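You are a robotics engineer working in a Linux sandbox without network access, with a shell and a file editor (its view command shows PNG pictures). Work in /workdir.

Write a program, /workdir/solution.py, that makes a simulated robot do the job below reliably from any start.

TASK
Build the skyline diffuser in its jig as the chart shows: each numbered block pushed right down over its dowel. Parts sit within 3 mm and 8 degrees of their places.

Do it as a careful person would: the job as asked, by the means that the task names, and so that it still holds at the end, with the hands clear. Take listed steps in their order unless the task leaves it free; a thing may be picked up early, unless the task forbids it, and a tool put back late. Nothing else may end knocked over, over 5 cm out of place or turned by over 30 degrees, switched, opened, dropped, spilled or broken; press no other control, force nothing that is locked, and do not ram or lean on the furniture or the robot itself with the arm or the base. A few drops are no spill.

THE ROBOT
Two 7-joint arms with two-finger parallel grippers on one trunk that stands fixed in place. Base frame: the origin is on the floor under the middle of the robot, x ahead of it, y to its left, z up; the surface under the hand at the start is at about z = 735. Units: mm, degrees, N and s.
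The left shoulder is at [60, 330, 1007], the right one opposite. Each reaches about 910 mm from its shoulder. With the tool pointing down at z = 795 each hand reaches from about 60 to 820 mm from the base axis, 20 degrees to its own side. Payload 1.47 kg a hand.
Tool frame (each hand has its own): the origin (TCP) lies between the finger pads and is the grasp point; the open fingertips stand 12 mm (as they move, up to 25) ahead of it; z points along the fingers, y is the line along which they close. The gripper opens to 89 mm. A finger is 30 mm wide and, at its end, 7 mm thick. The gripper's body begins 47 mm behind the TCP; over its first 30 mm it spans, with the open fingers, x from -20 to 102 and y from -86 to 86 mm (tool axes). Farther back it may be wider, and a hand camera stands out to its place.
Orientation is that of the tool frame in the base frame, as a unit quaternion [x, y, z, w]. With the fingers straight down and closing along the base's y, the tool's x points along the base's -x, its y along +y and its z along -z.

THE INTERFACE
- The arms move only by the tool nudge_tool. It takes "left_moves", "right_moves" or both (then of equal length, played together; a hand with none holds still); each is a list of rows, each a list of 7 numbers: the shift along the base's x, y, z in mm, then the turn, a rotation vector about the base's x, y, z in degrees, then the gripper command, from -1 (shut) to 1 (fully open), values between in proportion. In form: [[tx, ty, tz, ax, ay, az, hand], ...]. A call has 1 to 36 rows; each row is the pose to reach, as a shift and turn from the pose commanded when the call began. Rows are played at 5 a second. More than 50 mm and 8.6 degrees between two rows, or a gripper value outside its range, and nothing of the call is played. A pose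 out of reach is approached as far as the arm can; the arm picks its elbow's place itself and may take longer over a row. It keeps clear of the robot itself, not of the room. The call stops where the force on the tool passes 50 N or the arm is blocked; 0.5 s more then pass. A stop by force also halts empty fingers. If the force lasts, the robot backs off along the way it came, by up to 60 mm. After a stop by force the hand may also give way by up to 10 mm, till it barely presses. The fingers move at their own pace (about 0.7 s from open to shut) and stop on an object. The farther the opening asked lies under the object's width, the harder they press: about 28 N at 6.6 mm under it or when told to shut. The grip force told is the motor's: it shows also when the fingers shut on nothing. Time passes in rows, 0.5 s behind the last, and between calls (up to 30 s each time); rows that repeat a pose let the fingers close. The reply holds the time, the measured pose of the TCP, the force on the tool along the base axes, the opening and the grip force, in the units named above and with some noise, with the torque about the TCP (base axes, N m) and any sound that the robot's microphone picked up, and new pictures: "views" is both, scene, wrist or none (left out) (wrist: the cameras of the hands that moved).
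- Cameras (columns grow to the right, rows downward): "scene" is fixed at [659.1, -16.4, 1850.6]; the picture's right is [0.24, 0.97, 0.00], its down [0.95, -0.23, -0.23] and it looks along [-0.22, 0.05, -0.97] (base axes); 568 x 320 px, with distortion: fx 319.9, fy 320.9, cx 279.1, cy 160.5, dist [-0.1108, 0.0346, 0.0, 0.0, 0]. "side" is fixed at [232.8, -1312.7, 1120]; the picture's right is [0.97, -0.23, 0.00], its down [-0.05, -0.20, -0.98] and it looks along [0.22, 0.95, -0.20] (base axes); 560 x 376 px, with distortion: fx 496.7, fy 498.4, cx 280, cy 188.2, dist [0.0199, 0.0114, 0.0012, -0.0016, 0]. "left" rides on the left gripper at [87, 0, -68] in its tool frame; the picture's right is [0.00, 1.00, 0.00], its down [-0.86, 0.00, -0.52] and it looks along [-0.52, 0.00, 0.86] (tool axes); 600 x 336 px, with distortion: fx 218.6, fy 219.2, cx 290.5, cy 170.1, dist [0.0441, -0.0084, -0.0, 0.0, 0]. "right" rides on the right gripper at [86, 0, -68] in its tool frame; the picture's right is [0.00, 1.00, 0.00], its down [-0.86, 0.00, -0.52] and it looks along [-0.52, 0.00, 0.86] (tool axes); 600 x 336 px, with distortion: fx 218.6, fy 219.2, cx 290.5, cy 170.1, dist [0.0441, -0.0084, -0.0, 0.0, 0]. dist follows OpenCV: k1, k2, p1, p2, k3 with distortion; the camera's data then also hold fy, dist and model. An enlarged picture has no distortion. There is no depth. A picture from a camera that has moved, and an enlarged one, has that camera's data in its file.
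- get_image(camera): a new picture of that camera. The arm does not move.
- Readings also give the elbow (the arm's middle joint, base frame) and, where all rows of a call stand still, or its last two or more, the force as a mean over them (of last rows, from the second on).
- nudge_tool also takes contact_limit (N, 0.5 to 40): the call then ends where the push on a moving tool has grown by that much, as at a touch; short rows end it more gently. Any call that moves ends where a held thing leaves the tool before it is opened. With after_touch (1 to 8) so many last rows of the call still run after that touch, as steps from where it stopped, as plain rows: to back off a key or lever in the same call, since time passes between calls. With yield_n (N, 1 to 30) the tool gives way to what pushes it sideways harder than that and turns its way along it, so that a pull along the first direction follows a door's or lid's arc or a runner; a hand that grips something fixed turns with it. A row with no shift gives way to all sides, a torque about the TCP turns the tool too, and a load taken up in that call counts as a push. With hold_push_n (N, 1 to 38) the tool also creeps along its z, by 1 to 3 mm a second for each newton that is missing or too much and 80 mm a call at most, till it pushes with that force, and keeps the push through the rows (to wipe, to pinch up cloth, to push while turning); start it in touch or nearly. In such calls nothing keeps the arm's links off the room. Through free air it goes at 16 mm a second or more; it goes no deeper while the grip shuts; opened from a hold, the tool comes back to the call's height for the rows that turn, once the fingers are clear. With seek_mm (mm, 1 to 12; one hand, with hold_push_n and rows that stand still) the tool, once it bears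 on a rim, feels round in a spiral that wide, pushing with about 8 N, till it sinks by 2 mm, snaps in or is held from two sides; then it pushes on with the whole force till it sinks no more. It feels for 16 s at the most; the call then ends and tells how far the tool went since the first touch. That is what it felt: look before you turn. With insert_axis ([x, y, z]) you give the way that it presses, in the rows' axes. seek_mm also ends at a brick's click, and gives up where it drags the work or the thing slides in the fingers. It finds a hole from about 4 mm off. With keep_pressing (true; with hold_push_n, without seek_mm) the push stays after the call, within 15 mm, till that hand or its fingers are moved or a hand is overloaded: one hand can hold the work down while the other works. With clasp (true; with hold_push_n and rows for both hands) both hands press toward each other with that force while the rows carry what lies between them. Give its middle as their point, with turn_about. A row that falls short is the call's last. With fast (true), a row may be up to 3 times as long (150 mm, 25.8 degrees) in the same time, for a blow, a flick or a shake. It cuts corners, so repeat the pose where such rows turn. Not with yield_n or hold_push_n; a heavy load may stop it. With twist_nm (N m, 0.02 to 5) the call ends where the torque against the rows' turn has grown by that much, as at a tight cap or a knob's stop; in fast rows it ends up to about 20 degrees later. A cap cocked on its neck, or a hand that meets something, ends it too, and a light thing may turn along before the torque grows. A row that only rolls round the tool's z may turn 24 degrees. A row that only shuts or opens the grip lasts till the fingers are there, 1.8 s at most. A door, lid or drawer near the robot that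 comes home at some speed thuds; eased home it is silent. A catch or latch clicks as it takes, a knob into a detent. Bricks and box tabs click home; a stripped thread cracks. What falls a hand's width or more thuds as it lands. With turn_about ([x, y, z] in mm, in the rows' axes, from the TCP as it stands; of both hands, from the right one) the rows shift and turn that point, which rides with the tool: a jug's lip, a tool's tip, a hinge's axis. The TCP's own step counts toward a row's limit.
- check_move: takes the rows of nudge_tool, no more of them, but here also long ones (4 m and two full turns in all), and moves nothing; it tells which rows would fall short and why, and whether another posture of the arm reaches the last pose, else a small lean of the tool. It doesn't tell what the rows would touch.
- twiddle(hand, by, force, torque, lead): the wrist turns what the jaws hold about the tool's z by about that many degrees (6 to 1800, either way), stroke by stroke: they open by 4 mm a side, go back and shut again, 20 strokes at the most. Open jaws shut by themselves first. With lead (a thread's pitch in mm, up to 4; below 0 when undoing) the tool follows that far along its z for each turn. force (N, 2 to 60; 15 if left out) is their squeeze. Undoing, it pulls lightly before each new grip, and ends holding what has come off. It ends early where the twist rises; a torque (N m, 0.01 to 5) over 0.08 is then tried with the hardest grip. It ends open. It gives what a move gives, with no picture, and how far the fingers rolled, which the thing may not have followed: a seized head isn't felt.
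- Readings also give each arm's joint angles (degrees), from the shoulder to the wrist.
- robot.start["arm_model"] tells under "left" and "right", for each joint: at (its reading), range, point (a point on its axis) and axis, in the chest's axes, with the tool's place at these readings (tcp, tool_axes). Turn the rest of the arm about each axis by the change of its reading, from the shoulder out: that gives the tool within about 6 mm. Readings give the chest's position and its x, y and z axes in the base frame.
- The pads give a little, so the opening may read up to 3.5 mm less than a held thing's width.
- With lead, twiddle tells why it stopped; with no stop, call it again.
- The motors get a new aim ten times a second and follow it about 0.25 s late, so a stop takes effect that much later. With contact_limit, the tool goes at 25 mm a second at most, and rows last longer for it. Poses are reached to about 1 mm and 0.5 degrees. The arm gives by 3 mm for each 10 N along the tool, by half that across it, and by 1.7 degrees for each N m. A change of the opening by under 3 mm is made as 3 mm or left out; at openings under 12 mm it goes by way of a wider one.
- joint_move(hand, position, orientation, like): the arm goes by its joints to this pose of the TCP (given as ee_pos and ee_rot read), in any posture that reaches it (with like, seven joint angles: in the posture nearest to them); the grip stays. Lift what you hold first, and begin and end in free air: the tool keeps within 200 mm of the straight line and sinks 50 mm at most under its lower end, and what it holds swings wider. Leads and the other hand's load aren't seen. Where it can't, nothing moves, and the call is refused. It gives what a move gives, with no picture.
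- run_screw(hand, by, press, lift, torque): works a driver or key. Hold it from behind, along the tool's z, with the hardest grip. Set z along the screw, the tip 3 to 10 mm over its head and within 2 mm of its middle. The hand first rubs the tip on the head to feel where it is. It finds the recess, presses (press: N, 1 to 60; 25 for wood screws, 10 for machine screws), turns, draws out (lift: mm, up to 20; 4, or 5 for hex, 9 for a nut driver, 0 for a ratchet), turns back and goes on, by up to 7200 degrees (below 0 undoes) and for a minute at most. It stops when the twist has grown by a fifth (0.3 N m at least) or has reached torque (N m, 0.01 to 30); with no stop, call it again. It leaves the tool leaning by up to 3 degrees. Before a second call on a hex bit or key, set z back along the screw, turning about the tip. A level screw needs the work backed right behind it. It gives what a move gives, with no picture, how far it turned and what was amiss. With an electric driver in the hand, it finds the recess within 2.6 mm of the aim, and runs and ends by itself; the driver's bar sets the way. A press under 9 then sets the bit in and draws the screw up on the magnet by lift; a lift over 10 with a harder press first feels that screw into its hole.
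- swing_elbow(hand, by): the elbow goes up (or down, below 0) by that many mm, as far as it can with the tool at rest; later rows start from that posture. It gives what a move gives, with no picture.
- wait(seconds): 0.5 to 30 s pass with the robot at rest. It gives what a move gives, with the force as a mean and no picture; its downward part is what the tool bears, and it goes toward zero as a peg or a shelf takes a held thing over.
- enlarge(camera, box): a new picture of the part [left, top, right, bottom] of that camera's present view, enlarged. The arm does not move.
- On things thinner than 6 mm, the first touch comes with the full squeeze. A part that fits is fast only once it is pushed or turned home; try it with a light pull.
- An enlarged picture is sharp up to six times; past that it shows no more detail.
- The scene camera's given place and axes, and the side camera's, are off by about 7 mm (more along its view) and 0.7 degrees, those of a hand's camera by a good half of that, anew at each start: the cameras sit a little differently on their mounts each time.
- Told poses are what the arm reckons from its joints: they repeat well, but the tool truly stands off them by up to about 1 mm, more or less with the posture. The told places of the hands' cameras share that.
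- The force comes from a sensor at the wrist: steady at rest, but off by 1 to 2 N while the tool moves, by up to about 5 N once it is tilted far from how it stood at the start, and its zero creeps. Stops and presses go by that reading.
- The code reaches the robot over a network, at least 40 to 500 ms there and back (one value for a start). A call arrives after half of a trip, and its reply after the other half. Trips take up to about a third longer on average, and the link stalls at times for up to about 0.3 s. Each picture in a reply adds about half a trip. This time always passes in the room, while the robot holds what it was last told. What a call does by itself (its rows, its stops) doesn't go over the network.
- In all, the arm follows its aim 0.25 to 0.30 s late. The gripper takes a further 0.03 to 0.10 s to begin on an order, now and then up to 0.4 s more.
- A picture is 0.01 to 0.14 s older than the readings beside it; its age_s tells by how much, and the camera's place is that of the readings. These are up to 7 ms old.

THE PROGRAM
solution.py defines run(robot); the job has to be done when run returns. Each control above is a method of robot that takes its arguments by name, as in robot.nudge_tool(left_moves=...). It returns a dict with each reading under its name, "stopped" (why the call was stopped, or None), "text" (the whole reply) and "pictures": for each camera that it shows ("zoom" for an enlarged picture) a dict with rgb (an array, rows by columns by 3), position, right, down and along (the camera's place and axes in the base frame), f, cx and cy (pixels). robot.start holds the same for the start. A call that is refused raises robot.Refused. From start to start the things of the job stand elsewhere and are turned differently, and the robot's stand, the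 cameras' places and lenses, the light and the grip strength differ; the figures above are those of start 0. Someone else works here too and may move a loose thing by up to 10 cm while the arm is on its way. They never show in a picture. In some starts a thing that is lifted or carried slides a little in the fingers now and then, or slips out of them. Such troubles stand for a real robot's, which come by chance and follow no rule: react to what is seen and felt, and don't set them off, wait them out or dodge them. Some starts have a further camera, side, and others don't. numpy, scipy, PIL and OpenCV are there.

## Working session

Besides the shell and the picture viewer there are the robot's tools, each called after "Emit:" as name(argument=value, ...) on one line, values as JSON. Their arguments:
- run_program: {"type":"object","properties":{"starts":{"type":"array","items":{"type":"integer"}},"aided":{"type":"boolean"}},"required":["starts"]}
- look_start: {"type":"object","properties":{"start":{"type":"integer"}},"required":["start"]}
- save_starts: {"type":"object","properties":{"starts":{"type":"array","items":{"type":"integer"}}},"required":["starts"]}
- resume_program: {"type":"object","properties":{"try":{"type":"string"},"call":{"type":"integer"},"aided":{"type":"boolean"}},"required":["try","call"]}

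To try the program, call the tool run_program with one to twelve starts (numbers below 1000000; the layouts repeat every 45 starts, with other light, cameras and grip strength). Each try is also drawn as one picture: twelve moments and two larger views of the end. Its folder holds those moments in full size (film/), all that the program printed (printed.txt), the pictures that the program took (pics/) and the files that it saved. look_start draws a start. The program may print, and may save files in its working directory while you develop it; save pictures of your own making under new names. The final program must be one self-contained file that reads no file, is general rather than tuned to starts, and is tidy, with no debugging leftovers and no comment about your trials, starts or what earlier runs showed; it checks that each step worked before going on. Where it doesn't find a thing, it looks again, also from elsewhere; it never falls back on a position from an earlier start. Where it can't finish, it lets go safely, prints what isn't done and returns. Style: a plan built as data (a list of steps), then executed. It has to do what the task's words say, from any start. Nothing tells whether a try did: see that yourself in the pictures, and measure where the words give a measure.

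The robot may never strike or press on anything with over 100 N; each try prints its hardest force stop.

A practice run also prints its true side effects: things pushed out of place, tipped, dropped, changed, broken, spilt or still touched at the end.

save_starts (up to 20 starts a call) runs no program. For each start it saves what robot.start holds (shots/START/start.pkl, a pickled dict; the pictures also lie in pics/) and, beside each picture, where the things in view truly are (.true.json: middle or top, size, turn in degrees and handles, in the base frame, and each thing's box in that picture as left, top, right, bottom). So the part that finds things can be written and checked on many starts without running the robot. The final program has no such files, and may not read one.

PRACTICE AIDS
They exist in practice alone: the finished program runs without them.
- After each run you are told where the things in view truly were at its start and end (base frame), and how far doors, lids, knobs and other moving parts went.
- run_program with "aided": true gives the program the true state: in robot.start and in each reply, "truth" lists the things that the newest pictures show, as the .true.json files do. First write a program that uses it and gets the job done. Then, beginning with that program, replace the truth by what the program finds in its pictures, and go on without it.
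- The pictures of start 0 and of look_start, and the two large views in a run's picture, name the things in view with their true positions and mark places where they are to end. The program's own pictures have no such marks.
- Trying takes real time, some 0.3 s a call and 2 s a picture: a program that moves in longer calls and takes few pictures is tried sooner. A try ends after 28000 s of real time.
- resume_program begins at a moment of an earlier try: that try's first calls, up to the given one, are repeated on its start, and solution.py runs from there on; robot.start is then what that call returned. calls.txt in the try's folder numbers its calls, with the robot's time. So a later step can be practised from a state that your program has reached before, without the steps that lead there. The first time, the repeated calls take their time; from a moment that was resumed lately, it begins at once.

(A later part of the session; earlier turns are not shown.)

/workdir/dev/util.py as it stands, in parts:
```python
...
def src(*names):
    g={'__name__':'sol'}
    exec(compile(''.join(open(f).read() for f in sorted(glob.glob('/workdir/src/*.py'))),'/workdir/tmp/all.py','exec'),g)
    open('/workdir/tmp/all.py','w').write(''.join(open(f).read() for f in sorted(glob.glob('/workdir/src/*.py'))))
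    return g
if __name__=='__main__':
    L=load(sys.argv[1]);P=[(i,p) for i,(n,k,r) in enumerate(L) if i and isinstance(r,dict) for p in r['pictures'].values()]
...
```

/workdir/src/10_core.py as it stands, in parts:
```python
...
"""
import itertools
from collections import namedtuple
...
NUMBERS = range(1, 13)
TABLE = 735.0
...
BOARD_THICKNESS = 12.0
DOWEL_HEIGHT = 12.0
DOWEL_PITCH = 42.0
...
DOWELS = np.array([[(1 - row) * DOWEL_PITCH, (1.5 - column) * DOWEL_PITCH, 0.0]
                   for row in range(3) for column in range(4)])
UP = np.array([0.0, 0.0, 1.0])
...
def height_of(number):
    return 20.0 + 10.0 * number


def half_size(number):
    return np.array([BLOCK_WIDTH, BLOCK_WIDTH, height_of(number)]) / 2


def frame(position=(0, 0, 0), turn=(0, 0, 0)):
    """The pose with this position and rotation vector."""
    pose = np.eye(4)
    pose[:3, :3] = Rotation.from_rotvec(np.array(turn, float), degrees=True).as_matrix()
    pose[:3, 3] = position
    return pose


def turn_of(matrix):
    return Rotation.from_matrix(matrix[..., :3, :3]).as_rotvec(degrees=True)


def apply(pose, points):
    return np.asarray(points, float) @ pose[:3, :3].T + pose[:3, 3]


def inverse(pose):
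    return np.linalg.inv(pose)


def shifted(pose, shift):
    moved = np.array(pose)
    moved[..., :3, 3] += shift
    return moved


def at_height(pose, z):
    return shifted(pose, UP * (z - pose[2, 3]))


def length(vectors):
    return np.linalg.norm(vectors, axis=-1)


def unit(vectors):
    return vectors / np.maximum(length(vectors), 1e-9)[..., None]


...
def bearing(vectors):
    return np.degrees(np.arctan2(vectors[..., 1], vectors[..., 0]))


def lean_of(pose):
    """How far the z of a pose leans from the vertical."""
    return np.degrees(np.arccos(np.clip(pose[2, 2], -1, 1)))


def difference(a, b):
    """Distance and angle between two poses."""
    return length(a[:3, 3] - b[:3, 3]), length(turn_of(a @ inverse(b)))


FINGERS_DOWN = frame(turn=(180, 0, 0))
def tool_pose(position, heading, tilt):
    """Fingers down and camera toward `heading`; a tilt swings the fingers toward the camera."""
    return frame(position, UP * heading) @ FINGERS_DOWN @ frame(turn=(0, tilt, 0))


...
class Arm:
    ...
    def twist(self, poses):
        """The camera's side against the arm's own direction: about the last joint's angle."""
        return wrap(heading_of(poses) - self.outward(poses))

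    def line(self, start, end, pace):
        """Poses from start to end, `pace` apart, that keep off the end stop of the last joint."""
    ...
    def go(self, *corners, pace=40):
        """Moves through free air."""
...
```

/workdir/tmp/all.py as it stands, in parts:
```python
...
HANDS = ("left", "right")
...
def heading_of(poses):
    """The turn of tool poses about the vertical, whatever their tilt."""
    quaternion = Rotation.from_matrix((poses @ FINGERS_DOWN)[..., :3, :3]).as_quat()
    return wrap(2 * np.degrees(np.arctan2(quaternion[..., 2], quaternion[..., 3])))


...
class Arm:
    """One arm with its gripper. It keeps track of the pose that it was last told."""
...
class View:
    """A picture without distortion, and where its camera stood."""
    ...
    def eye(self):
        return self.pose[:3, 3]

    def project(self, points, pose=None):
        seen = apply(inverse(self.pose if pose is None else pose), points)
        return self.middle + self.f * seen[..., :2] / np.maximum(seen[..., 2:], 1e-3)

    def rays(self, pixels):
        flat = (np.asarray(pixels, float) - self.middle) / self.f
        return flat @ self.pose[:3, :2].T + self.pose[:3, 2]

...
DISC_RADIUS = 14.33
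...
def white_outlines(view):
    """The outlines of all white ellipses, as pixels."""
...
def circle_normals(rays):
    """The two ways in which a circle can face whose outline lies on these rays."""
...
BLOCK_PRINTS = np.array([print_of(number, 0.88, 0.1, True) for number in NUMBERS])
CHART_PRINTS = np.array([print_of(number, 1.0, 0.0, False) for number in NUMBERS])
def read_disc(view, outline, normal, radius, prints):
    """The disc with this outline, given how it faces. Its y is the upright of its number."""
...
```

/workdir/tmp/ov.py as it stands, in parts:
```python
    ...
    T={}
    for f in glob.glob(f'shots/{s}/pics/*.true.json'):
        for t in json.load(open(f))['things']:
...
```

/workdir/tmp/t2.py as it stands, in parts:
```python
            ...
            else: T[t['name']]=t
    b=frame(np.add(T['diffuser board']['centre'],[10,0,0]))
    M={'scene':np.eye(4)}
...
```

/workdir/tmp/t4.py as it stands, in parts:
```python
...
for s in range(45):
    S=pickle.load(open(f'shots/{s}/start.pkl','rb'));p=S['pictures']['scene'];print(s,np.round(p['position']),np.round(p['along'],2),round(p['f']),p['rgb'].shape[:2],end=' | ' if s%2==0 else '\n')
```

```bash
cd /workdir; cat > src/45_chart.py <<'E'


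def upright_blocks(view, outlines):
    """The discs of the blocks that stand upright, placed by their size in the picture."""
    discs = [read_disc(view, outline, UP, DISC_RADIUS, BLOCK_PRINTS) for outline in outlines]
    return [disc for disc in discs if disc.match > 0.78]


# ---------------------------------------------------------------------------- the chart

CHART_DISC_RADIUS = 24.8
CHART_PITCH = 65.7
CHART_CELLS = DOWELS[:, [1, 0, 2]] * [-1, 1, 0] * CHART_PITCH / DOWEL_PITCH


def read_chart(view):
    """The chart's numbers in reading order and the pose of their grid, or None."""
    discs = {}
    for outline in white_outlines(view):
        disc = max((read_disc(view, outline, normal, CHART_DISC_RADIUS, CHART_PRINTS)
                    for normal in circle_normals(view.rays(outline))), key=lambda d: d.match)
        if disc.match > 0.75 and disc.match > getattr(discs.get(disc.number), "match", 0):
            discs[disc.number] = disc
    if len(discs) < len(NUMBERS):
        return None
    pixels = np.array([view.project(discs[number].pose[:3, 3]) for number in NUMBERS])
    right = unit(sum(view.project(apply(disc.pose, (10, 0, 0))) - view.project(disc.pose[:3, 3])
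                     for disc in discs.values()))
    rows = np.argsort(pixels @ [-right[1], right[0]]).reshape(3, 4)
    order = np.concatenate([row[np.argsort(pixels[row] @ right)] for row in rows])

    def unpack(values):
        return frame(values[:3], UP * values[3]) @ frame(turn=(values[4], 0, 0))

    middle = np.median([disc.pose[:3, 3] for disc in discs.values()], axis=0)
    fit = least_squares(
        lambda values: (view.project(apply(unpack(values), CHART_CELLS)) - pixels[order]).ravel(),
        [*middle, bearing(middle) - 90, 60])
    if abs(fit.fun).max() > 0.1 * CHART_PITCH * view.f / length(middle - view.eye):
        return None
    return [NUMBERS[index] for index in order], unpack(fit.x)
E
cat > src/50_room.py <<'E'


# ---------------------------------------------------------------------------- keeping clear

OPENING = 58.0
FINGERTIP = 24.0
PAD_HALF_WIDTH = 16.0
WRIST_BACK, WRIST_OFFSET, REACH = 247.0, 76.0, 632.0
MOST_TWIST, MOST_LEAN = 135.0, 62.0


def box(x, y, z):
    """A box, as the matrix that maps the cube of side 2 onto it."""
    limits = np.sort(np.array([x, y, z], float))
    return frame(limits.mean(1)) @ np.diag([*np.ptp(limits, axis=1) / 2, 1])


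def block_box(number, margin=0.0):
    return np.diag([*half_size(number) + margin, 1])


FINGERS = np.array([box((-x, x), (side * 20, side * y), z) for side in (-1, 1) for x, y, z in (
    (PAD_HALF_WIDTH, OPENING / 2 + 7, (-17, FINGERTIP)), (8.5, OPENING / 2 + 14, (-17, 16)),
    (15, 50, (-47, -17)), (7, 64, (-47, -29)), (7, 78, (-60, -38)))])
BODY = np.array([box((-24, 30), (-53, 53), (-100, -47)), box((-39, 39), (-52, 52), (-160, -100)),
                 box((-58, -33), (-18, 18), (-122, -82)), box((76, 110), (-18, 18), (-100, -64)),
                 box((36, 85), (-8, 8), (-128, -88)), box((-40, 40), (-40, 40), (-260, -155))])
HAND = np.concatenate([FINGERS, BODY])


def overlaps(ours, theirs):
    """For each of their boxes, whether one of ours cuts it."""
    apart = ours[:, None, :3, 3] - theirs[:, :3, 3]
    spans = abs(ours[:, None, :3, :3]).sum(-1) + abs(theirs[:, :3, :3]).sum(-1)
    i, j = np.nonzero((abs(apart) < spans).all(-1))
    a, b = ours[i, :3, :3].swapaxes(1, 2), theirs[j, :3, :3].swapaxes(1, 2)
    axes = unit(np.hstack([a, b, np.cross(a[:, :, None], b[:, None]).reshape(-1, 9, 3)]))
    spans = abs(axes @ np.hstack([a, b]).swapaxes(1, 2)).sum(-1)
    cut = (abs(axes @ apart[i, j, :, None])[..., 0] <= spans + 0.01).all(1)
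    return np.isin(range(len(theirs)), j[cut])


def wrists(arm, poses):
    """Where the wrist's middle lies for tool poses, and the way to it from the tool's axis."""
    along = poses[:, :3, 2]
    back = poses[:, :3, 3] - WRIST_BACK * along
    inward = unit(np.cross(along, np.cross(arm.shoulder - back, along)))
    return back + WRIST_OFFSET * inward, inward


def stretch(arm, poses):
    return length(wrists(arm, np.array(poses))[0] - arm.shoulder).max()


def reaches(arm, pose):
    return (lean_of(pose @ FINGERS_DOWN) < MOST_LEAN and abs(arm.twist(pose)) < MOST_TWIST
            and stretch(arm, [pose]) < REACH)


def arm_boxes(arm, poses, parts=HAND):
    """The boxes that the hand, the wrist and the forearm fill at these tool poses."""
    poses = np.array(poses)
    middle, inward = wrists(arm, poses)
    to_elbow = unit(arm.shoulder + 60 * UP - middle)
    limbs = []
    for centre, way, other, halves in (
            (middle - inward * WRIST_OFFSET / 2, inward, poses[:, :3, 2], (98, 60, 60, 1)),
            (middle + to_elbow * 150, to_elbow, UP, (150, 55, 55, 1))):
        across = unit(np.cross(other, way))
        limb = np.tile(np.eye(4), (len(poses), 1, 1))
        limb[:, :3] = np.dstack([way, across, np.cross(way, across), centre])
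        limbs.append(limb * halves)
    return np.concatenate([(poses[:, None] @ parts).reshape(-1, 4, 4), *limbs])


def column(pose, height):
    """Poses on the way straight up."""
    return [shifted(pose, UP * z) for z in np.linspace(0, height, int(abs(height) / 15) + 2)]


class Room:
    """What stands on the table: the fixed things, and the blocks where they were last seen."""

    def __init__(self, board, chart):
        self.board = board
        self.fixed = np.array([
            box((-2000, 2000), (-2000, 2000), (0, TABLE + 4)),
            board @ box((-111, 91), (-113, 113), (-BOARD_THICKNESS, 4)),
            board @ box((-49, 49), (-70, 70), (0, DOWEL_HEIGHT + 2)),
            board @ box((175, 600), (-900, 900), (-BOARD_THICKNESS, 263)),
            chart @ box((-160, 285), (-220, 185), (-200, 14))])
        self.blocks = {}
        self.seated = set()

    def block_boxes(self, numbers):
        return np.reshape([self.blocks[number] @ block_box(number, 2.5 if number in self.seated
                                                           else 5) for number in numbers], (-1, 4, 4))

    def obstacles(self, without=()):
        return np.concatenate([self.fixed, self.block_boxes(set(self.blocks) - set(without))])

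    def changed(self, poses):
        """The room as it would be with some blocks elsewhere, or away (None)."""
        room = copy.copy(self)
        room.blocks = {number: pose for number, pose in {**self.blocks, **poses}.items()
                       if pose is not None}
        return room

    def admits(self, arm, tool, number):
        """Whether the hand can come straight down to this pose at a block."""
        return (reaches(arm, tool) and not overlaps(
            arm_boxes(arm, column(tool, 150)), self.obstacles([number])).any())

    def way(self, arm, start, end, number=None, held=None):
        """The corners of the lowest free way, up, across and down; `held` is the load's pose."""
        obstacles = self.obstacles([number])
        load = HAND if held is None else np.concatenate([HAND, [held @ block_box(number, 12)]])
        for z in np.arange(min(start[2, 3], end[2, 3]), 1130, 12):
            up, over = (at_height(pose, max(z, pose[2, 3])) for pose in (start, end))
            across = [up] + arm.line(up, over, 15)
            if stretch(arm, across) > max(REACH, stretch(arm, [start])) + 4:
                return None
            if not overlaps(arm_boxes(arm, across, load), obstacles).any():
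                return [up, over, end]
        return None
E
cat > src/60_plan.py <<'E'


# ---------------------------------------------------------------------------- choosing moves

TILTS = (0, 15, -15, 30, -30, 45, -45, 60)
DEPTHS = {34: 0, 26: 6, 16: 25}     # how far the fingers reach under a block's top, and its cost
HOVER = 80.0
QUARTERS = [frame(turn=UP * angle) for angle in (0, 90, 180, 270)]
AXIS_TURNS = Rotation.create_group("O").as_matrix()

# `grip` is the tool's pose in the block's frame, `goal` the block's pose when it is let go.
Move = namedtuple("Move", "cost number arm grip goal")


def grips(number, pose):
    """The ways to take a block from above, as it stands or lies: each with its cost."""
    for turn in AXIS_TURNS:
        rest = np.eye(4)
        rest[:3, :3] = turn
        half = abs(half_size(number) @ turn)
        if lean_of(pose @ rest) > 55 or abs(turn[2, 1]) > 0.5:
            continue
        for tilt, depth in itertools.product(TILTS, DEPTHS):
            rise = (FINGERTIP / 2 * np.cos(np.radians(tilt))
                    + PAD_HALF_WIDTH * np.sin(np.radians(abs(tilt))))
            for offset in {0, max(half[0] - 18, 0) * (half[0] > 21), min(18 - half[0], 0) * (half[0] > 21)}:
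                grip = (rest @ tool_pose((offset, 0, half[2] - depth + rise), 0, tilt)
                        @ frame((0, 0, -FINGERTIP / 2)))
                if not overlaps(grip @ BODY, block_box(number, 3)[None]).any():
                    yield DEPTHS[depth] + abs(tilt - 5) / 4 + abs(offset) / 5, grip


def strain(arm, tool):
    """The cost of a tool pose near the limits of the arm."""
    return max(abs(arm.twist(tool)) - 90, 0) / 6 + max(stretch(arm, [tool]) - 560, 0) / 5


def takes(room, arms, number):
    """All (cost, arm, grip) with which a block can be taken where it is."""
    pose = room.blocks[number]
    return [(cost + strain(arm, pose @ grip), arm, grip)
            for cost, grip in grips(number, pose) for arm in arms
            if room.admits(arm, pose @ grip, number)
            and stretch(arm, [shifted(pose @ grip, UP * HOVER)]) < REACH]


def shows_disc(grip, number):
    """Whether the hand's camera sees the disc of the block that it holds."""
    return unit(apply(grip, (87, 0, -68)) - UP * height_of(number) / 2)[2] > 0.25


def best_move(room, number, options, goals):
    """The cheapest of the takes that can also put the block down in one of the goal poses."""
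    start = room.blocks[number]
    moves = [Move(cost + strain(arm, goal @ grip) + difference(start, goal)[1] / 40,
                  number, arm, grip, goal)
             for cost, arm, grip in options for goal in goals if reaches(arm, goal @ grip)]
    for move in sorted(moves, key=lambda move: move.cost):
        if room.admits(move.arm, move.goal @ move.grip, number) and room.way(
                move.arm, start @ move.grip, move.goal @ move.grip, number, inverse(move.grip)):
            return move
    return None


def seating_move(room, arms, number, seat, options=None):
    """A move that takes an upright block straight to its seat."""
    if lean_of(room.blocks[number]) > 20:
        return None
    options = takes(room, arms, number) if options is None else options
    return best_move(room, number, [option for option in options if shows_disc(option[2], number)],
                     [seat @ quarter for quarter in QUARTERS])
E
sed -i 's/^import itertools$/import copy\nimport itertools/' src/10_core.py
cat > tmp/t6.py <<'E'
import sys;sys.path.insert(0,'dev')
from util import *
globals().update(src())
import time
np.set_printoptions(suppress=True,precision=1,linewidth=200)
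D=pickle.load(open('tmp/D.pkl','rb'))
for run,T,V in D:
    for i in (2,15):
        c,p,M=V[i];r=read_chart(View(p,M if M is not None else np.eye(4)))
        if r and 'diffuser chart' in T:
            t=T['diffuser chart'];F=inverse(frame(t['centre'],UP*t['yaw']))@r[1]
            print(run,c,r[0]==[9,6,4,7,3,2,10,11,1,5,12,8],F[:3,3],turn_of(F),'bottom',apply(F,(0,(-132.5-F[2,3])/F[2,1],0)),(-132.5-F[2,3])/F[2,1],'top',(132.5-F[2,3])/F[2,1])
        else: print(run,c,r and r[0])
E
python3 tmp/t6.py; python3 -c "
import json;print(json.load(open('/workdir/shots/3/pics/000_scene.true.json')).__repr__()[:900])"
```

```text
runs/009_start10 scene None
runs/009_start10 right None
runs/009_start19 scene None
runs/009_start19 right True [-62.6 -21.    4.3] [55.   0.3  0.5] bottom [ -61.6 -116.8 -132.5] -167.00701085511344 top 156.56259670555292
runs/010_start15 scene None
runs/010_start15 right None
runs/010_start2 scene None
runs/010_start2 right None
runs/010_start27 scene None
runs/010_start27 right None
runs/010_start31 scene None
runs/010_start31 right None
runs/010_start42 scene None
runs/010_start42 right None
runs/010_start7 scene True [-51.1  11.1 -17.4] [53.8  0.1  0.3] bottom [ -50.7  -73.3 -132.5] -142.69660553314543 top 185.88613824828485
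runs/010_start7 right None
{'time_s': 0.0, 'things': [{'name': 'birch diffuser block', 'centre': [676.0, 357.0, 790.0], 'size': [40.0, 40.0, 110.0], 'yaw': -89.0, 'tilt': 0, 'foot_top_z': [735.0, 845.0], 'box': [164, 96, 188, 127]}, {'name': 'birch diffuser block', 'centre': [523.0, 220.0, 750.0], 'size': [40.0, 40.0, 30.0], 'yaw': -122.0, 'tilt': 0, 'foot_top_z': [735.0, 765.0], 'box': [166, 163, 183, 180]}, {'name': 'walnut diffuser block', 'centre': [560.0, 121.0, 785.0], 'size': [40.0, 40.0, 100.0], 'yaw': -73.0, 'tilt': 0, 'foot_top_z': [735.0, 835.0], 'box': [190, 163, 208, 177]}, {'name': 'cherry diffuser block', 'centre': [612.0, -167.0, 755.0], 'size': [40.0, 40.0, 40.0], 'yaw': 25.0, 'tilt': 0, 'foot_top_z': [735.0, 775.0], 'box': [276, 215, 292, 233]}, {'name': 'oak diffuser block', 'centre': [653.0, -285.0, 780.0], 'size': [40.0, 40.0, 90.0], 'yaw': -107.0, 'tilt': 0, 'foot_top_z': [735.0, 825.0], 'box
```

```bash
cd /workdir; cat > tmp/t7.py <<'E'
import sys;sys.path.insert(0,'dev')
from util import *
globals().update(src())
np.set_printoptions(suppress=True,precision=1,linewidth=200)
D=pickle.load(open('tmp/D.pkl','rb'))
for run,T,V in D:
    R={}
    for i,(c,p,M) in enumerate(V):
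        if c=='scene':continue
        v=View(p,M)
        for o in white_outlines(v):
            d=max((read_disc(v,o,n,24.8,CHART_PRINTS) for n in circle_normals(v.rays(o))),key=lambda d:d.match)
            if d.match>.85: R.setdefault(d.number,[]).append((v.eye,unit(d.pose[:3,3]-v.eye),d,i))
    if 'diffuser chart' not in T: continue
    t=T['diffuser chart'];F=inverse(frame(t['centre'],UP*t['yaw']))
    print(run,t['size'])
    for n,L in sorted(R.items()):
        s=f'  {n} '+' '.join(f"{l[3]}:{apply(F,l[2].pose[:3,3])} lean {lean_of(l[2].pose):.0f}" for l in L[-1:])
        if len(L)>1:
            A=sum(np.eye(3)-np.outer(l[1],l[1]) for l in L);b=sum((np.eye(3)-np.outer(l[1],l[1]))@l[0] for l in L);q=np.linalg.solve(A,b)
            s+=f' tri {apply(F,q)} r {24.8*length(q-L[-1][0])/length(L[-1][2].pose[:3,3]-L[-1][0]):.1f} {[l[3] for l in L]}'
        if len(L)>1 or run[-2:] in('19','t2'): print(s)
E
python3 tmp/t7.py
```

```text
runs/009_start10 [420.0, 193.0, 265.0]
  1 15:[-160.5  -50.4  -66.1] lean 58 tri [-158.2  -55.2  -60.1] r 24.3 [1, 15]
  5 15:[-94.7 -49.5 -66.7] lean 58 tri [-93.6 -54.7 -60.2] r 24.3 [1, 15]
  8 15:[ 37.6 -50.8 -64.1] lean 59 tri [ 35.7 -54.8 -58.8] r 24.3 [1, 14, 15]
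  11 15:[ 36.8 -16.4  -1.7] lean 58 tri [ 36.  -18.4  -0.3] r 24.6 [1, 15]
  12 15:[-28.4 -49.4 -66.4] lean 58 tri [-28.7 -54.  -60.6] r 24.3 [1, 15]
runs/009_start19 [420.0, 193.0, 265.0]
  1 15:[-161.6  -51.9  -64.2] lean 59 tri [-159.   -56.2  -57.3] r 24.2 [14, 15]
  2 15:[-95.8 -17.7  -1.3] lean 57
  3 15:[-160.8  -18.9   -0.6] lean 58
  4 15:[-31.   16.4  60.9] lean 54
  5 15:[-95.9 -50.9 -65. ] lean 59 tri [-94.7 -55.8 -57.2] r 24.2 [14, 15]
  6 15:[-95.8  15.9  60.6] lean 58
  7 15:[34.7 16.8 60.8] lean 60
  8 15:[ 35.1 -53.2 -60.2] lean 59 tri [ 34.1 -55.2 -56.8] r 24.5 [14, 15]
  9 15:[-161.3   16.6   59.7] lean 60
  10 15:[-30.2 -16.6  -1.8] lean 56
  11 15:[ 35. -18.   0.] lean 59
  12 15:[-30.  -52.4 -62.1] lean 58 tri [-30.3 -55.5 -57. ] r 24.4 [14, 15]
runs/010_start15 [420.0, 193.0, 265.0]
runs/010_start2 [420.0, 193.0, 265.0]
  1 15:[-160.4  -52.2  -66.5] lean 58 tri [-159.   -56.1  -60.5] r 24.3 [14, 15]
  2 15:[-94.6 -17.5  -3.8] lean 55
  3 15:[-160.   -18.7   -3. ] lean 58
  5 15:[-94.3 -51.8 -66.7] lean 58 tri [-94.4 -56.  -60. ] r 24.3 [14, 15]
  6 15:[-95.   17.   57.8] lean 58
  8 15:[ 36.1 -55.4 -60.9] lean 59 tri [ 35.  -55.9 -59.4] r 24.7 [14, 15]
  9 15:[-160.4   16.6   57.8] lean 59
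  10 15:[-29.1 -19.   -1.9] lean 57
  11 15:[ 35.8 -20.2  -0.4] lean 59
  12 15:[-28.8 -54.1 -63. ] lean 58 tri [-29.8 -56.  -59.7] r 24.5 [14, 15]
runs/010_start27 [420.0, 193.0, 265.0]
runs/010_start31 [420.0, 193.0, 265.0]
  1 15:[-160.6  -49.7  -66.9] lean 58 tri [-157.3  -57.2  -56.1] r 24.0 [0, 1, 15]
  5 15:[-94.7 -49.3 -67.7] lean 57 tri [-94.3 -56.8 -58.8] r 24.1 [1, 15]
runs/010_start42 [420.0, 193.0, 265.0]
runs/010_start7 [420.0, 193.0, 265.0]
```

```bash
cd /workdir; python3 - <<'E'
s=open('src/45_chart.py').read()
s=s.replace('''CHART_DISC_RADIUS = 24.8
CHART_PITCH = 65.7
CHART_CELLS = DOWELS[:, [1, 0, 2]] * [-1, 1, 0] * CHART_PITCH / DOWEL_PITCH
''','''CHART_DISC_RADIUS = 24.4
CHART_CELLS = DOWELS[:, [1, 0, 2]] / DOWEL_PITCH * [-64.5, 69.5, 0]
''').replace('0.1 * CHART_PITCH * view.f','6 * view.f')
open('src/45_chart.py','w').write(s)
s=open('src/50_room.py').read()
s=s.replace('''        self.seated = set()
''','''        self.seated = set()
        self.spots = []
''')
s=s.replace('''    def block_boxes(self''','''    def mark_spots(self):
        """Notes places on the table to put a block aside, within the area that the blocks take up."""
        own = apply(inverse(self.board), [pose[:3, 3] for pose in self.blocks.values()])
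        low, high = own.min(0), own.max(0)
        self.spots = [apply(self.board, (x, y, -BOARD_THICKNESS))
                      for x in np.linspace(low[0], high[0], 8) for y in np.linspace(low[1], high[1], 21)]

    def block_boxes(self''')
open('src/50_room.py','w').write(s)
s=open('src/60_plan.py').read()
s+='''

def free_places(room, number, rest):
    """Poses on the free table for a block that is turned by `rest`, roomy and near ones first."""
    others = [pose[:2, 3] for other, pose in room.blocks.items() if other != number]
    obstacles = np.concatenate([room.fixed[1:], room.obstacles([number])[len(room.fixed):]])
    rise = UP * abs(rest[2, :3]) @ half_size(number)
    places = []
    for spot, yaw in itertools.product(room.spots, (0, 45)):
        place = frame(spot + UP * rise, UP * (yaw + bearing(room.board[:3, 0]))) @ rest
        if not overlaps(place @ block_box(number, 25)[None], obstacles).any():
            elbow_room = min([length(spot[:2] - other) for other in others] + [150])
            places.append((length(spot[:2] - room.blocks[number][:2, 3]) / 4 + spot[0] / 3
                           - elbow_room + yaw / 3, place))
    return [place for _, place in sorted(places, key=lambda pair: pair[0])]


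def aside_move(room, number, options, rest, helps, patience=40):
    """A move to a free place on the table, such that `helps` holds for the room after it."""
    for place in free_places(room, number, rest)[:patience]:
        goals = [frame(place[:3, 3]) @ quarter @ shifted(place, -place[:3, 3]) for quarter in QUARTERS]
        move = best_move(room, number, options, goals[::1 if lean_of(rest) % 180 < 1 else 2])
        if move and helps(room.changed({number: move.goal})):
            return move
    return None


def own_move(room, arms, number, seat):
    """The next move of a block toward its seat: straight there, or to where it can be taken anew."""
    options = takes(room, arms, number)
    if not options:
        return None
    return (seating_move(room, arms, number, seat, options)
            or aside_move(room, number, options, np.eye(4),
                          lambda after: seating_move(after, arms, number, seat)))


def next_move(room, arms, number, seat):
    """The next move for a block; where others leave it no room, one of those goes aside."""
    move = own_move(room, arms, number, seat)
    if move:
        return move
    here = room.blocks[number][:2, 3]
    loose = sorted(set(room.blocks) - room.seated - {number},
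                   key=lambda other: length(room.blocks[other][:2, 3] - here))
    for count in (1, 2, 3):
        for others in itertools.combinations(loose[:5], count):
            if not own_move(room.changed(dict.fromkeys(others)), arms, number, seat):
                continue
            for other in others:
                gone = dict.fromkeys(set(others) - {other})
                move = aside_move(room, other, takes(room, arms, other), np.eye(4),
                                  lambda after: own_move(after.changed(gone), arms, number, seat))
                if move:
                    return move
    return None
'''
open('src/60_plan.py','w').write(s)
E
cat > dev/offline.py <<'E'
import sys;sys.path.insert(0,'dev')
from util import *
globals().update(src())
import time
np.set_printoptions(suppress=True,precision=1,linewidth=200)
ORDER=[9,6,4,7,3,2,10,11,1,5,12,8]
def layout(s):
    T={}
    for f in glob.glob(f'shots/{s}/pics/*.true.json'):
        for t in json.load(open(f))['things']:
            T[round((t['size'][2]-20)/10) if 'diffuser block' in t['name'] and 'size' in t else t['name']]=t
    return T
class R: pass
def setup(s):
    T=layout(s);r=R();r.start=pickle.load(open(f'shots/{s}/start.pkl','rb'))
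    arms=[Arm(r,h) for h in HANDS]
    for a in arms: a.roll=0
    if 'diffuser board' not in T: return None
    b=T['diffuser board'];board=frame(np.add(b['centre'],(10,0,6)))
    c=T.get('diffuser chart',dict(centre=np.add(b['centre'],(230,-230,127)),yaw=-90))
    chart=frame(c['centre'],UP*c['yaw'])@frame((-62,-19,0),(58,0,0))
    room=Room(board,chart)
    for n in NUMBERS:
        if n in T: room.blocks[n]=frame(T[n]['centre'],UP*T[n]['yaw'])
    room.mark_spots()
    return room,arms,board
def desc(m):
    g=m.grip;t=np.degrees(np.arcsin(np.clip(g[2,0],-1,1)));return f'{m.number}{m.arm.side[0]}{t:+.0f}'
if __name__=='__main__':
  for s in map(int,sys.argv[1:]):
    x=setup(s)
    if not x: print(s,'no board');continue
    room,arms,board=x;out=[];t0=time.time()
    for n in NUMBERS:
        if n not in room.blocks: out.append(f'({n}?)')
        seat=board@frame(DOWELS[ORDER.index(n)]+UP*height_of(n)/2)
        for k in range(5):
            if n not in room.blocks: break
            m=next_move(room,arms,n,seat)
            if not m: out.append(f'FAIL{n}');break
            room.blocks[m.number]=m.goal
            done=m.number==n and length(m.goal[:3,3]-seat[:3,3])<1
            out.append(desc(m)+(f'/{m.cost:.0f}' if done else '>aside'))
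            if done: break
        room.blocks[n]=seat;room.seated.add(n)
    print(s,board[:2,3],f'{time.time()-t0:.0f}s',' '.join(out),flush=True)
E
export OMP_NUM_THREADS=1; (timeout 550 python3 dev/offline.py $(seq 0 2 44) > tmp/o0.txt 2>&1 &  timeout 550 python3 dev/offline.py $(seq 1 2 44) > tmp/o1.txt 2>&1; wait); sort -n tmp/o0.txt tmp/o1.txt
```

```text
(no output)
```

```bash
cd /workdir; export OMP_NUM_THREADS=1; cat > tmp/t8.py <<'E'
exec(open('dev/offline.py').read().split("if __name__")[0])
room,arms,board=setup(0)
print(board[:3,3],{n:p[:3,3] for n,p in room.blocks.items()})
for n in (1,2,12):
    seat=board@frame(DOWELS[ORDER.index(n)]+UP*height_of(n)/2)
    t0=time.time();G=list(grips(n,room.blocks[n]));t1=time.time();O=takes(room,arms,n);t2=time.time()
    print(n,len(G),len(O),t1-t0,t2-t1)
    for c,a,g in O[:3]:
        for q in QUARTERS:
            tool=seat@q@g
            print(reaches(a,tool),overlaps(arm_boxes(a,column(tool,150)),room.obstacles([n])).astype(int))
    c,g=G[0];print(g);print(overlaps(arm_boxes(arms[0],column(room.blocks[n]@g,150)),room.obstacles([n])).astype(int))
E
timeout 100 python3 tmp/t8.py
```

```text
[515. -20. 753.] {1: array([471., 213., 750.]), 2: array([331., -96., 755.]), 3: array([ 423., -439.,  760.]), 4: array([ 532., -321.,  765.]), 5: array([ 492., -203.,  770.]), 6: array([ 463., -329.,  775.]), 7: array([ 400., -269.,  780.]), 8: array([382., 168., 785.]), 9: array([476., 369., 790.]), 10: array([548., 127., 795.]), 11: array([559., 405., 800.]), 12: array([548., 265., 805.])}
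1 96 0 0.01092529296875 0.10909128189086914
[[-1.  0.  0.  0.]
 [ 0.  1.  0. -0.]
 [ 0.  0. -1.  5.]
 [ 0.  0.  0.  1.]]
[1 0 0 0 0 0 0 0 0 0 0 1 0 1 0 1]
2 96 128 0.009903907775878906 0.13046479225158691
False [0 0 1 0 0 0 0 0 0 0 0 0 0 0 0 0]
True [0 0 1 0 0 0 0 0 0 0 0 0 0 0 0 0]
True [0 0 1 0 0 0 0 0 0 0 0 0 0 0 0 0]
True [0 0 1 0 0 0 0 0 0 0 0 0 0 1 0 0]
False [0 0 1 0 0 0 0 0 0 0 0 0 0 0 0 0]
True [0 0 1 0 0 0 0 0 0 0 0 0 0 0 0 0]
True [0 0 1 0 0 0 0 0 0 0 0 0 0 0 0 0]
True [0 0 1 0 0 0 0 0 0 0 0 0 0 1 0 0]
False [0 0 0 0 0 0 0 0 0 0 0 0 0 0 0 0]
True [0 0 0 0 0 0 0 0 0 0 0 0 0 0 0 0]
True [0 0 0 0 0 0 0 0 0 0 0 0 0 0 0 0]
True [0 0 0 0 0 0 0 0 0 0 0 0 0 1 0 0]
[[-1.  0.  0.  0.]
 [ 0.  1.  0. -0.]
 [ 0.  0. -1. 10.]
 [ 0.  0.  0.  1.]]
[0 0 0 0 0 0 0 0 0 0 0 0 0 0 0 0]
12 96 69 0.010042428970336914 0.08618950843811035
False [0 0 0 0 0 0 0 0 0 0 0 0 0 0 0 0]
True [0 0 0 0 0 0 0 0 0 0 0 0 0 0 0 0]
True [0 0 0 0 0 0 0 0 0 0 0 0 0 0 0 0]
True [0 0 0 0 0 0 0 0 0 0 0 0 0 0 0 0]
False [0 0 0 0 0 0 0 0 0 0 0 0 0 0 0 0]
True [0 0 0 0 0 0 0 0 0 0 0 0 0 0 0 0]
True [0 0 0 0 0 0 0 0 0 0 0 0 0 0 0 0]
True [0 0 0 0 0 0 0 0 0 0 0 0 0 0 0 0]
False [0 0 0 0 0 0 0 0 0 0 0 0 0 0 0 0]
True [0 0 0 0 0 0 0 0 0 0 0 0 0 0 0 0]
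True [0 0 0 0 0 0 0 0 0 0 0 0 0 0 0 0]
True [0 0 0 0 0 0 0 0 0 0 0 0 0 0 0 0]
[[-1.  0.  0.  0.]
 [ 0.  1.  0. -0.]
 [ 0.  0. -1. 60.]
 [ 0.  0.  0.  1.]]
[0 0 0 0 0 0 0 0 0 0 0 0 0 0 0 0]
```

```bash
cd /workdir; sed -i 's/(10,0,6)/(10,0,0)/' dev/offline.py; python3 - <<'E'
s=open('src/60_plan.py').read()
s=s.replace('{34: 0, 26: 6, 16: 25} ','{34: 0, 24: 7, 15: 25} ')
s=s.replace('''    if not options:
        return None
    return (seating''','''    if not options or not any(shows_disc(grip, number) for _, _, grip
                              in takes(room.changed({number: seat}), arms, number)):
        return None
    return (seating''')
open('src/60_plan.py','w').write(s)
E
export OMP_NUM_THREADS=1; (timeout 400 python3 dev/offline.py $(seq 0 2 44) > tmp/o0.txt 2>&1 &  timeout 400 python3 dev/offline.py $(seq 1 2 44) > tmp/o1.txt 2>&1; wait); sort -n tmp/o0.txt tmp/o1.txt
```

```text
(no output)
```

```bash
cd /workdir; export OMP_NUM_THREADS=1; cat > tmp/t8.py <<'E'
exec(open('dev/offline.py').read().split("if __name__")[0])
room,arms,board=setup(int(sys.argv[1]))
for n in NUMBERS:
    seat=board@frame(DOWELS[ORDER.index(n)]+UP*height_of(n)/2)
    t0=time.time();O=takes(room,arms,n);S=takes(room.changed({n:seat}),arms,n);m=seating_move(room,arms,n,seat,O)
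    print(n,len(O),len(S),m and desc(m),time.time()-t0,flush=True)
    room.blocks[n]=seat;room.seated.add(n)
E
timeout 100 python3 tmp/t8.py 0;timeout 100 python3 tmp/t8.py 1
```

```text
1 0 31 None 0.20612835884094238
2 130 54 2l+0 0.4085273742675781
3 61 20 3r+0 0.3174877166748047
4 18 85 4r+0 0.24140596389770508
5 79 96 5r+0 0.2799525260925293
6 62 68 6r+0 0.25910353660583496
7 114 93 7r+0 0.3195204734802246
8 125 128 8r+0 0.35008931159973145
9 57 84 9l+0 0.2687563896179199
10 102 109 10l+0 0.3419933319091797
11 50 50 11l+0 0.2797837257385254
12 72 63 12l+0 0.2680227756500244
1 18 34 1r+15 0.23344969749450684
2 30 51 2r+15 0.22822117805480957
3 72 17 3r+0 0.2993142604827881
4 8 72 4r+0 0.21190428733825684
5 44 91 5r+0 0.23778891563415527
6 63 52 6r+0 0.2600855827331543
7 72 82 7r+0 0.258192777633667
8 142 111 8r+0 0.32079076766967773
9 98 86 9r+0 0.29508543014526367
10 82 103 10r+0 0.2885277271270752
11 105 36 11r+15 0.29715681076049805
12 109 59 12l+0 0.2969532012939453
```

```bash
cd /workdir; sed -i 's/^    return g$/    del g["__name__"]\n    return g/' dev/util.py
export OMP_NUM_THREADS=1; (timeout 500 python3 dev/offline.py $(seq 0 2 44) > tmp/o0.txt 2>&1 &  timeout 500 python3 dev/offline.py $(seq 1 2 44) > tmp/o1.txt 2>&1; wait); sort -n tmp/o0.txt tmp/o1.txt
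```

```text
0 [515. -20.] 4s 12l+0>aside 1l+0/27 2l+0/9 3r+0/28 4r+0/2 5r+0/2 6r+0/1 7r+0/1 8r+0/1 9l+0/3 10l+0/2 11l+0/10 12l+0/1
1 [ 515. -120.] 3s 1r+15/28 2r+15/10 3r+0/27 4r+0/9 5r+0/1 6r+0/2 7r+0/1 8r+0/2 9r+0/2 10r+0/2 11r+15/11 12l+0/2
2 [715.  30.] 2s 1l+30/32 2l+30/15 3r+45/50 4r+30/13 5r+45/10 6r+45/39 7r+30/17 8r+15/4 9l+30/13 10l+30/6 11l+45/28 12l+60/15
3 [665. -20.] 3s 1l+0/27 2r+15/10 3r+30/36 4r+15/13 5r+15/3 6r+30/16 7r+15/10 8r+15/3 9l+15/13 10l+45/10 11l+45/21 12l+15/3
4 [ 565. -120.] 4s 9l+0>aside 1l+30/31 2r+0/9 3r+0/28 4r+0/10 5r+15/10 6r+0/2 7r+0/3 8r+0/2 9r+15/2 10r+15/3 11l+30/15 12l+15/3
5 [ 615. -120.] 3s 1l+15/28 2r+0/8 3r+0/28 4r+30/14 5r+0/2 6r+15/3 7r+0/2 8r+0/2 9r+15/3 10r+30/6 11l+45/21 12l+60/14
6 [565. -70.] 3s 1r+15/28 2l+0/9 3r+0/28 4r+0/2 5r+0/1 6r+0/2 7r+0/2 8r+0/2 9l+15/3 10l+15/3 11l+15/13 12l+0/2
7 no board
8 [ 615. -170.] 5s 1r+0/27 2r+0/8 3r+0/28 4r+0/1 FAIL5 6r+0/2 7r+0/2 8r+0/2 9r+30/8 10r+15/4 11r+15/10 12r+15/8
9 [ 615. -170.] 3s 1r+0/26 2r+0/9 3r+0/29 4r+0/3 5r+0/1 6r+0/2 7r+0/2 8r+15/4 9r+30/7 10r+45/10 11r+45/18 12r+15/5
10 [ 515. -170.] 3s 1l+30/31 2r+0/8 3r+0/28 4r+0/2 5r+15/3 6r+0/3 7r+0/2 8r+0/2 9l+15/3 10r+0/2 11l+45/19 12r+0/1
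11 [665. -20.] 3s 1l+0/27 2l+15/10 3r+30/36 4r+15/6 5r+15/3 6r+30/16 7r+15/10 8r+0/2 9l+15/13 10l+45/35 11l+45/21 12l+15/3
12 [565. -20.] 5s 1l+0/27 2r+0/9 3r+0/27 4r+0/2 FAIL5 6r+30/9 7r+0/1 8r+0/1 9l+0/2 10l+0/2 11l+15/10 12l+0/4
13 [565. -20.] 3s 1l+15/28 2l+0/8 3r+0/29 4r+15/3 5r+0/3 6r+15/4 7r+0/2 8l+0/2 9l+0/3 10l+0/2 11l+15/10 12l+60/14
14 [665. -70.] 3s 1l+15/28 2r+15/10 3r+30/32 4r+15/3 5r+15/3 6r+15/30 7r+15/9 8r+15/3 9l+30/13 10l+45/13 11l+45/26 12l+60/15
15 [615. -20.] 3s 1l+15/31 2r+15/10 3r+15/28 4r+15/3 5r+0/2 6r+30/7 7r+15/3 8r+15/3 9l+15/5 10l+15/9 11l+30/15 12l+15/3
16 [ 665. -120.] 3s 1l+15/28 2r+15/10 3r+15/30 4r+15/8 5r+15/3 6r+15/12 7r+15/8 8r+0/2 9r+15/12 10l+45/43 11r+45/26 12l+60/14
17 [665. -70.] 3s 1r+15/28 2r+15/10 3r+30/32 4r+15/5 5r+45/11 6r+30/15 7r+15/9 8r+0/2 9l+30/14 10l+30/8 11l+45/24 12l+15/8
18 [ 615. -120.] 3s 1r+15/28 2r+0/9 3r+0/28 4r+0/2 5r+0/2 6r+30/8 7r+0/3 8r+0/2 9l+30/10 10r+15/3 11l+45/21 12l+15/7
19 [ 665. -170.] 3s 1r+0/27 2r+0/9 3r+15/28 4r+15/4 5r+0/1 6r+15/9 7r+15/7 8r+0/2 9r+30/12 10r+30/7 11l+15>aside 11r+15/10 12l+60/14
20 [615. -70.] 3s 1l+30/32 2r+0/9 3r+15/28 4r+15/3 5r+0/2 6r+15/4 7r+0/2 8r+0/2 9r+30/7 10l+15/6 11l+30/17 12l+15/3
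21 [615.  30.] 3s 1l+0/28 2l+15/10 3r+30/32 4r+15/3 5r+0/3 6r+30/11 7r+15/5 8l+0/2 9l+15/3 10l+15/3 11l+15/12 12l+0/2
22 [665. -20.] 3s 1l+0/27 2r+15/10 3r+30/36 4r+15/6 5l+15/3 6r+30/17 7r+15/10 8r+0/2 9l+30/13 10l+45/10 11l+45/22 12l+60/14
23 [ 565. -120.] 3s 1l+0/26 2r+0/9 3r+15/29 4r+0/2 5r+0/2 6r+0/2 7r+0/1 8r+0/1 9l+15/4 10l+30/7 11l+30/16 12l+15/3
24 [565. -20.] 3s 1r+0/27 2r+0/8 3r+0/27 4r+0/2 5r+0/1 6r+0/4 7r+0/1 8l+0/2 9l+0/2 10l+30/8 11l+15/11 12l+0/1
25 [ 565. -120.] 4s 9l+0>aside 1r-15/38 2r+0/9 3r+15/29 4r+0/2 5r+0/2 6r+0/2 7r+0/3 8r+0/1 9r+15/2 10l+30/7 11l+30/14 12l+15/3
26 no board
27 [715. -20.] 2s 1l+15/30 2r+30/15 3r+30/45 4r+45/11 5r+45/11 6r+45/35 7r+30/14 8r+30/6 9l+30/16 10l+45/15 11l+60/49 12l+60/14
28 [565.  30.] 3s 1l+0/27 2l+0/9 3r+15/29 4r+15/3 5r+0/3 6r+15/3 7r+0/2 8l+0/2 9l+0/3 10l+0/2 11l+0/9 12l+0/1
29 [565. -20.] 3s 1l+0/27 2r+0/9 3r+0/28 4r+0/2 5r+15/3 6r+0/4 7r+0/2 8l+0/1 9l+0/3 10l+0/2 11l+45/19 12l+0/1
30 [515. -20.] 4s 1l+0/27 2r+0/9 3r+15/28 4r+0/2 5r+0/2 6r+30/8 7r+0/2 8l+0/1 9l+0/1 10l-15/13 11l+45/19 12l+0/2
31 [565. -20.] 4s 1l+0/36 2l+0/9 3r+15/29 4r+0/1 5r+0/1 6r+15/3 7r+0/3 8l+0/2 9l+0/2 10l+0/2 11l+15/10 12l+0/1
32 [565. -20.] 3s 1l+15/28 2r+0/9 3r+0/27 4r+0/2 5r+15/2 6r+15/4 7r+0/2 8l+0/2 9l+0/3 10l+0/2 11l+45/19 12l+0/4
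33 [565. -20.] 3s 1l+0/26 2r+0/9 3r+15/29 4r+0/2 5l+45/10 6r+15/4 7r+0/1 8r+0/2 9l+0/2 10l+45/10 11l+15/11 12l+0/2
34 [ 565. -170.] 3s 1r+0/27 2r+0/9 3r+0/28 4r+0/1 5r+0/2 6r+0/3 7r+0/1 8r+0/2 9r+0/2 10r+30/7 11r+45/18 12r+15/3
35 [665. -70.] 3s 10l+15>aside 1l+15/29 2r+15/10 3r+30/33 4r+15/3 5r+15/3 6r+15/13 7r+15/8 8r+0/1 9l+30/14 10r+15/5 11l+45/25 12l+15/8
36 [565. -70.] 3s 1r+0/27 2l+0/9 3r+0/29 4r+0/1 5r+0/3 6r+0/2 7r+0/2 8r+0/2 9l+15/3 10l+45/10 11r+15/12 12l+0/4
37 [665. -20.] 3s 1l+0/26 2r+15/10 3r+30/36 4r+15/7 5r+15/4 6r+30/17 7r+15/10 8r+0/2 9l+15/13 10l+30/8 11l+45/21 12l+15/3
38 [615.  30.] 3s 1l+0/27 2l+0/9 3r+30/33 4r+30/13 5r+0/3 6r+30/9 7r+15/4 8l+0/1 9l+15/3 10l+15/5 11l+30/14 12l+0/2
39 [615.  30.] 51s 1l+0/27 2l+15/10 3r+30/33 4r+15/3 5r+15/3 6r+30/11 7r+15/5 8l+0/2 9l+15/5 10l+15/3 FAIL11 12l+0/2
40 [ 515. -120.] 3s 1r+0/28 2r+0/9 3r+0/29 4r+0/2 5r+15/3 6r+0/3 7r+0/2 8r+0/2 9l+0/2 10r+0/2 11l+15/13 12l+15/3
41 [615. -20.] 3s 1l+15/29 2l+15/10 3r+15/29 4r+15/3 5r+0/2 6r+15/7 7r+15/3 8l+15/4 9l+15/5 10l+15/3 11l+30/15 12l+15/3
42 no board
43 [565. -70.] 3s 1r+15/28 2r+0/9 3r+0/28 4r+0/2 5r+0/2 6r+0/3 7r+0/3 8r+0/2 9l+15/3 10l+15/3 11l+15/15 12l+0/2
44 [615. -70.] 3s 1l+0/27 2r+0/9 3r+15/28 4r+15/3 5r+0/2 6r+30/7 7r+0/3 8r+0/1 9l+30/8 10l+30/7 11l+30/18 12l+15/3
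```

```bash
cd /workdir; export OMP_NUM_THREADS=1; cat > tmp/t8.py <<'E'
exec(open('dev/offline.py').read().split("if __name__")[0])
for s,N in ((8,5),(12,5),(39,11)):
    room,arms,board=setup(s);print(s,'chart' , layout(s).get('diffuser chart',{}).get('centre'),board[:3,3])
    for n in NUMBERS:
        seat=board@frame(DOWELS[ORDER.index(n)]+UP*height_of(n)/2)
        if n==N:break
        room.blocks[n]=seat;room.seated.add(n)
    print({k:(p[:2,3]-board[:2,3],round(bearing(p[:3,0]))) for k,p in room.blocks.items() if k>=N})
    O=takes(room,arms,n);S=takes(room.changed({n:seat}),arms,n);print(len(O),len(S))
    pose=room.blocks[n]
    for c,g in grips(n,pose):
        for a in arms:
            if reaches(a,pose@g) and (c<15 or N==11): print(a.side,round(c),round(heading_of(pose@g)),np.nonzero(overlaps(arm_boxes(a,column(pose@g,150)),room.obstacles([n])))[0],round(stretch(a,[shifted(pose@g,UP*HOVER)])),end='; ')
    print()
E
timeout 100 python3 tmp/t8.py | cut -c1-1500
```

```text
8 chart None [ 615. -170.  747.]
{5: (array([132., -74.]), -65), 6: (array([  48., -348.]), -136), 7: (array([ -21., -150.]), -127), 8: (array([-113.,  153.]), -46), 9: (array([ -4., 305.]), 7), 10: (array([-13., 199.]), 42), 11: (array([-144.,  321.]), 15), 12: (array([ 58., 213.]), -81)}
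0 65
right 1 115 [3 4] 627; right 8 115 [3 4] 629; right 5 115 [3 4] 608; right 12 115 [3 4] 610; right 9 115 [3 4] 594; right 12 115 [3 4] 585; right 1 -65 [3 4] 627; right 8 -65 [3 4] 629; right 2 -65 [3 4] 608; right 10 -65 [3 4] 610; right 6 -65 [3 4] 594; right 13 -65 [3 4] 595; right 10 -65 [3 4] 585; right 14 -65 [ 3  4  8 15] 583; right 1 25 [3 4] 627; right 8 25 [3 4] 629; right 2 25 [3 4] 563; right 10 25 [3 4] 564; right 6 25 [3 4] 506; right 13 25 [3 4] 507; right 10 25 [4] 463; right 14 25 [ 4  8 10] 441; 
12 chart None [565. -20. 747.]
{5: (array([ 136., -163.]), -119), 6: (array([  93., -254.]), 82), 7: (array([-158., -201.]), -6), 8: (array([-171.,  149.]), -93), 9: (array([-192.,  282.]), -106), 10: (array([  6., 143.]), 158), 11: (array([ 86., 346.]), -65), 12: (array([ 95., 163.]), -109)}
0 80
right 1 61 [3 4] 593; right 8 61 [3 4] 595; right 2 61 [3 4] 549; right 10 61 [3 4] 551; right 5 61 [3 4] 642; right 12 61 [3 4] 644; right 6 61 [3 4] 511; right 13 61 [3 4] 512; right 10 61 [3 4 9] 482; right 14 61 [3 4 9] 464; right 1 -119 [3 4] 593; right 8 -119 [3 4] 595; right 2 -119 [3 4] 642; right 10 -119 [3 4] 644; right 5 -119 [3 4] 549; right 12 -119 [3 4] 551; right 9 -119 [3 4 9] 511; right 12 -119 [3 4 9] 482; right 1 -29 [3 4] 593; right 8 -29 [3 4] 595; right 2 -29 [3 4] 543; right 10 -29 [3 4] 545; left 6 -29 [3 4] 629; right 6 -29 [3 4] 500; left 13 -29 [3 4] 630; right 13 -29 [3 4] 501; left 10 -29 [4] 586; right 10 -29 [4] 467; left 14 -29 [4] 565; right 14 -29 [4] 447; 
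39 chart None [615.  30. 747.]
{11: (array([135., 303.]), 159), 12: (array([  0., 192.]), -51)}
6 37
left 1 -21 [3] 638; left 8 -21 [3] 641; left 26 -21 [3] 644; left 2 -21 [3] 575; left 10 -21 [3] 577; left 28 -21 [3] 580; left 6 -21 [3] 516; left 13 -21 [3] 518; left 31 -21 [3] 520; left 10 -21 [] 468; left 17 -21 [] 470; left 35 -21 [] 471; left 14 -21 [] 438; left 21 -21 [] 439; left 39 -21 [] 439; left 1 -111 [3] 638; left 8 -111 [3] 641; left 26 -111 [3] 644; left 5 -111 [3] 615; left 12 -111 [3] 618; left 30 -111 [3] 620; left 9 -111 [3] 595; left 16 -111 [3] 597; left 34 -111 [3] 600; left 12 -111 [3] 579; left 20 -111 [3] 581; left 38 -111 [3] 583; left 1 69 [3] 638; left 8 69 [3] 641; left 26 69 [3] 644; left 2 69 [3] 615; left 10 69 [3] 618; left 28 69 [3] 620; left 6 69 [3] 595; left 13 69 [3] 597; left 31 69 [3] 600; left 10 69 [3] 579; left 17 69 [3] 581; left 35 69 [3] 583; left 14 69 [3] 570; left 21 69 [3] 571; left 39 69 [3] 572; 
```

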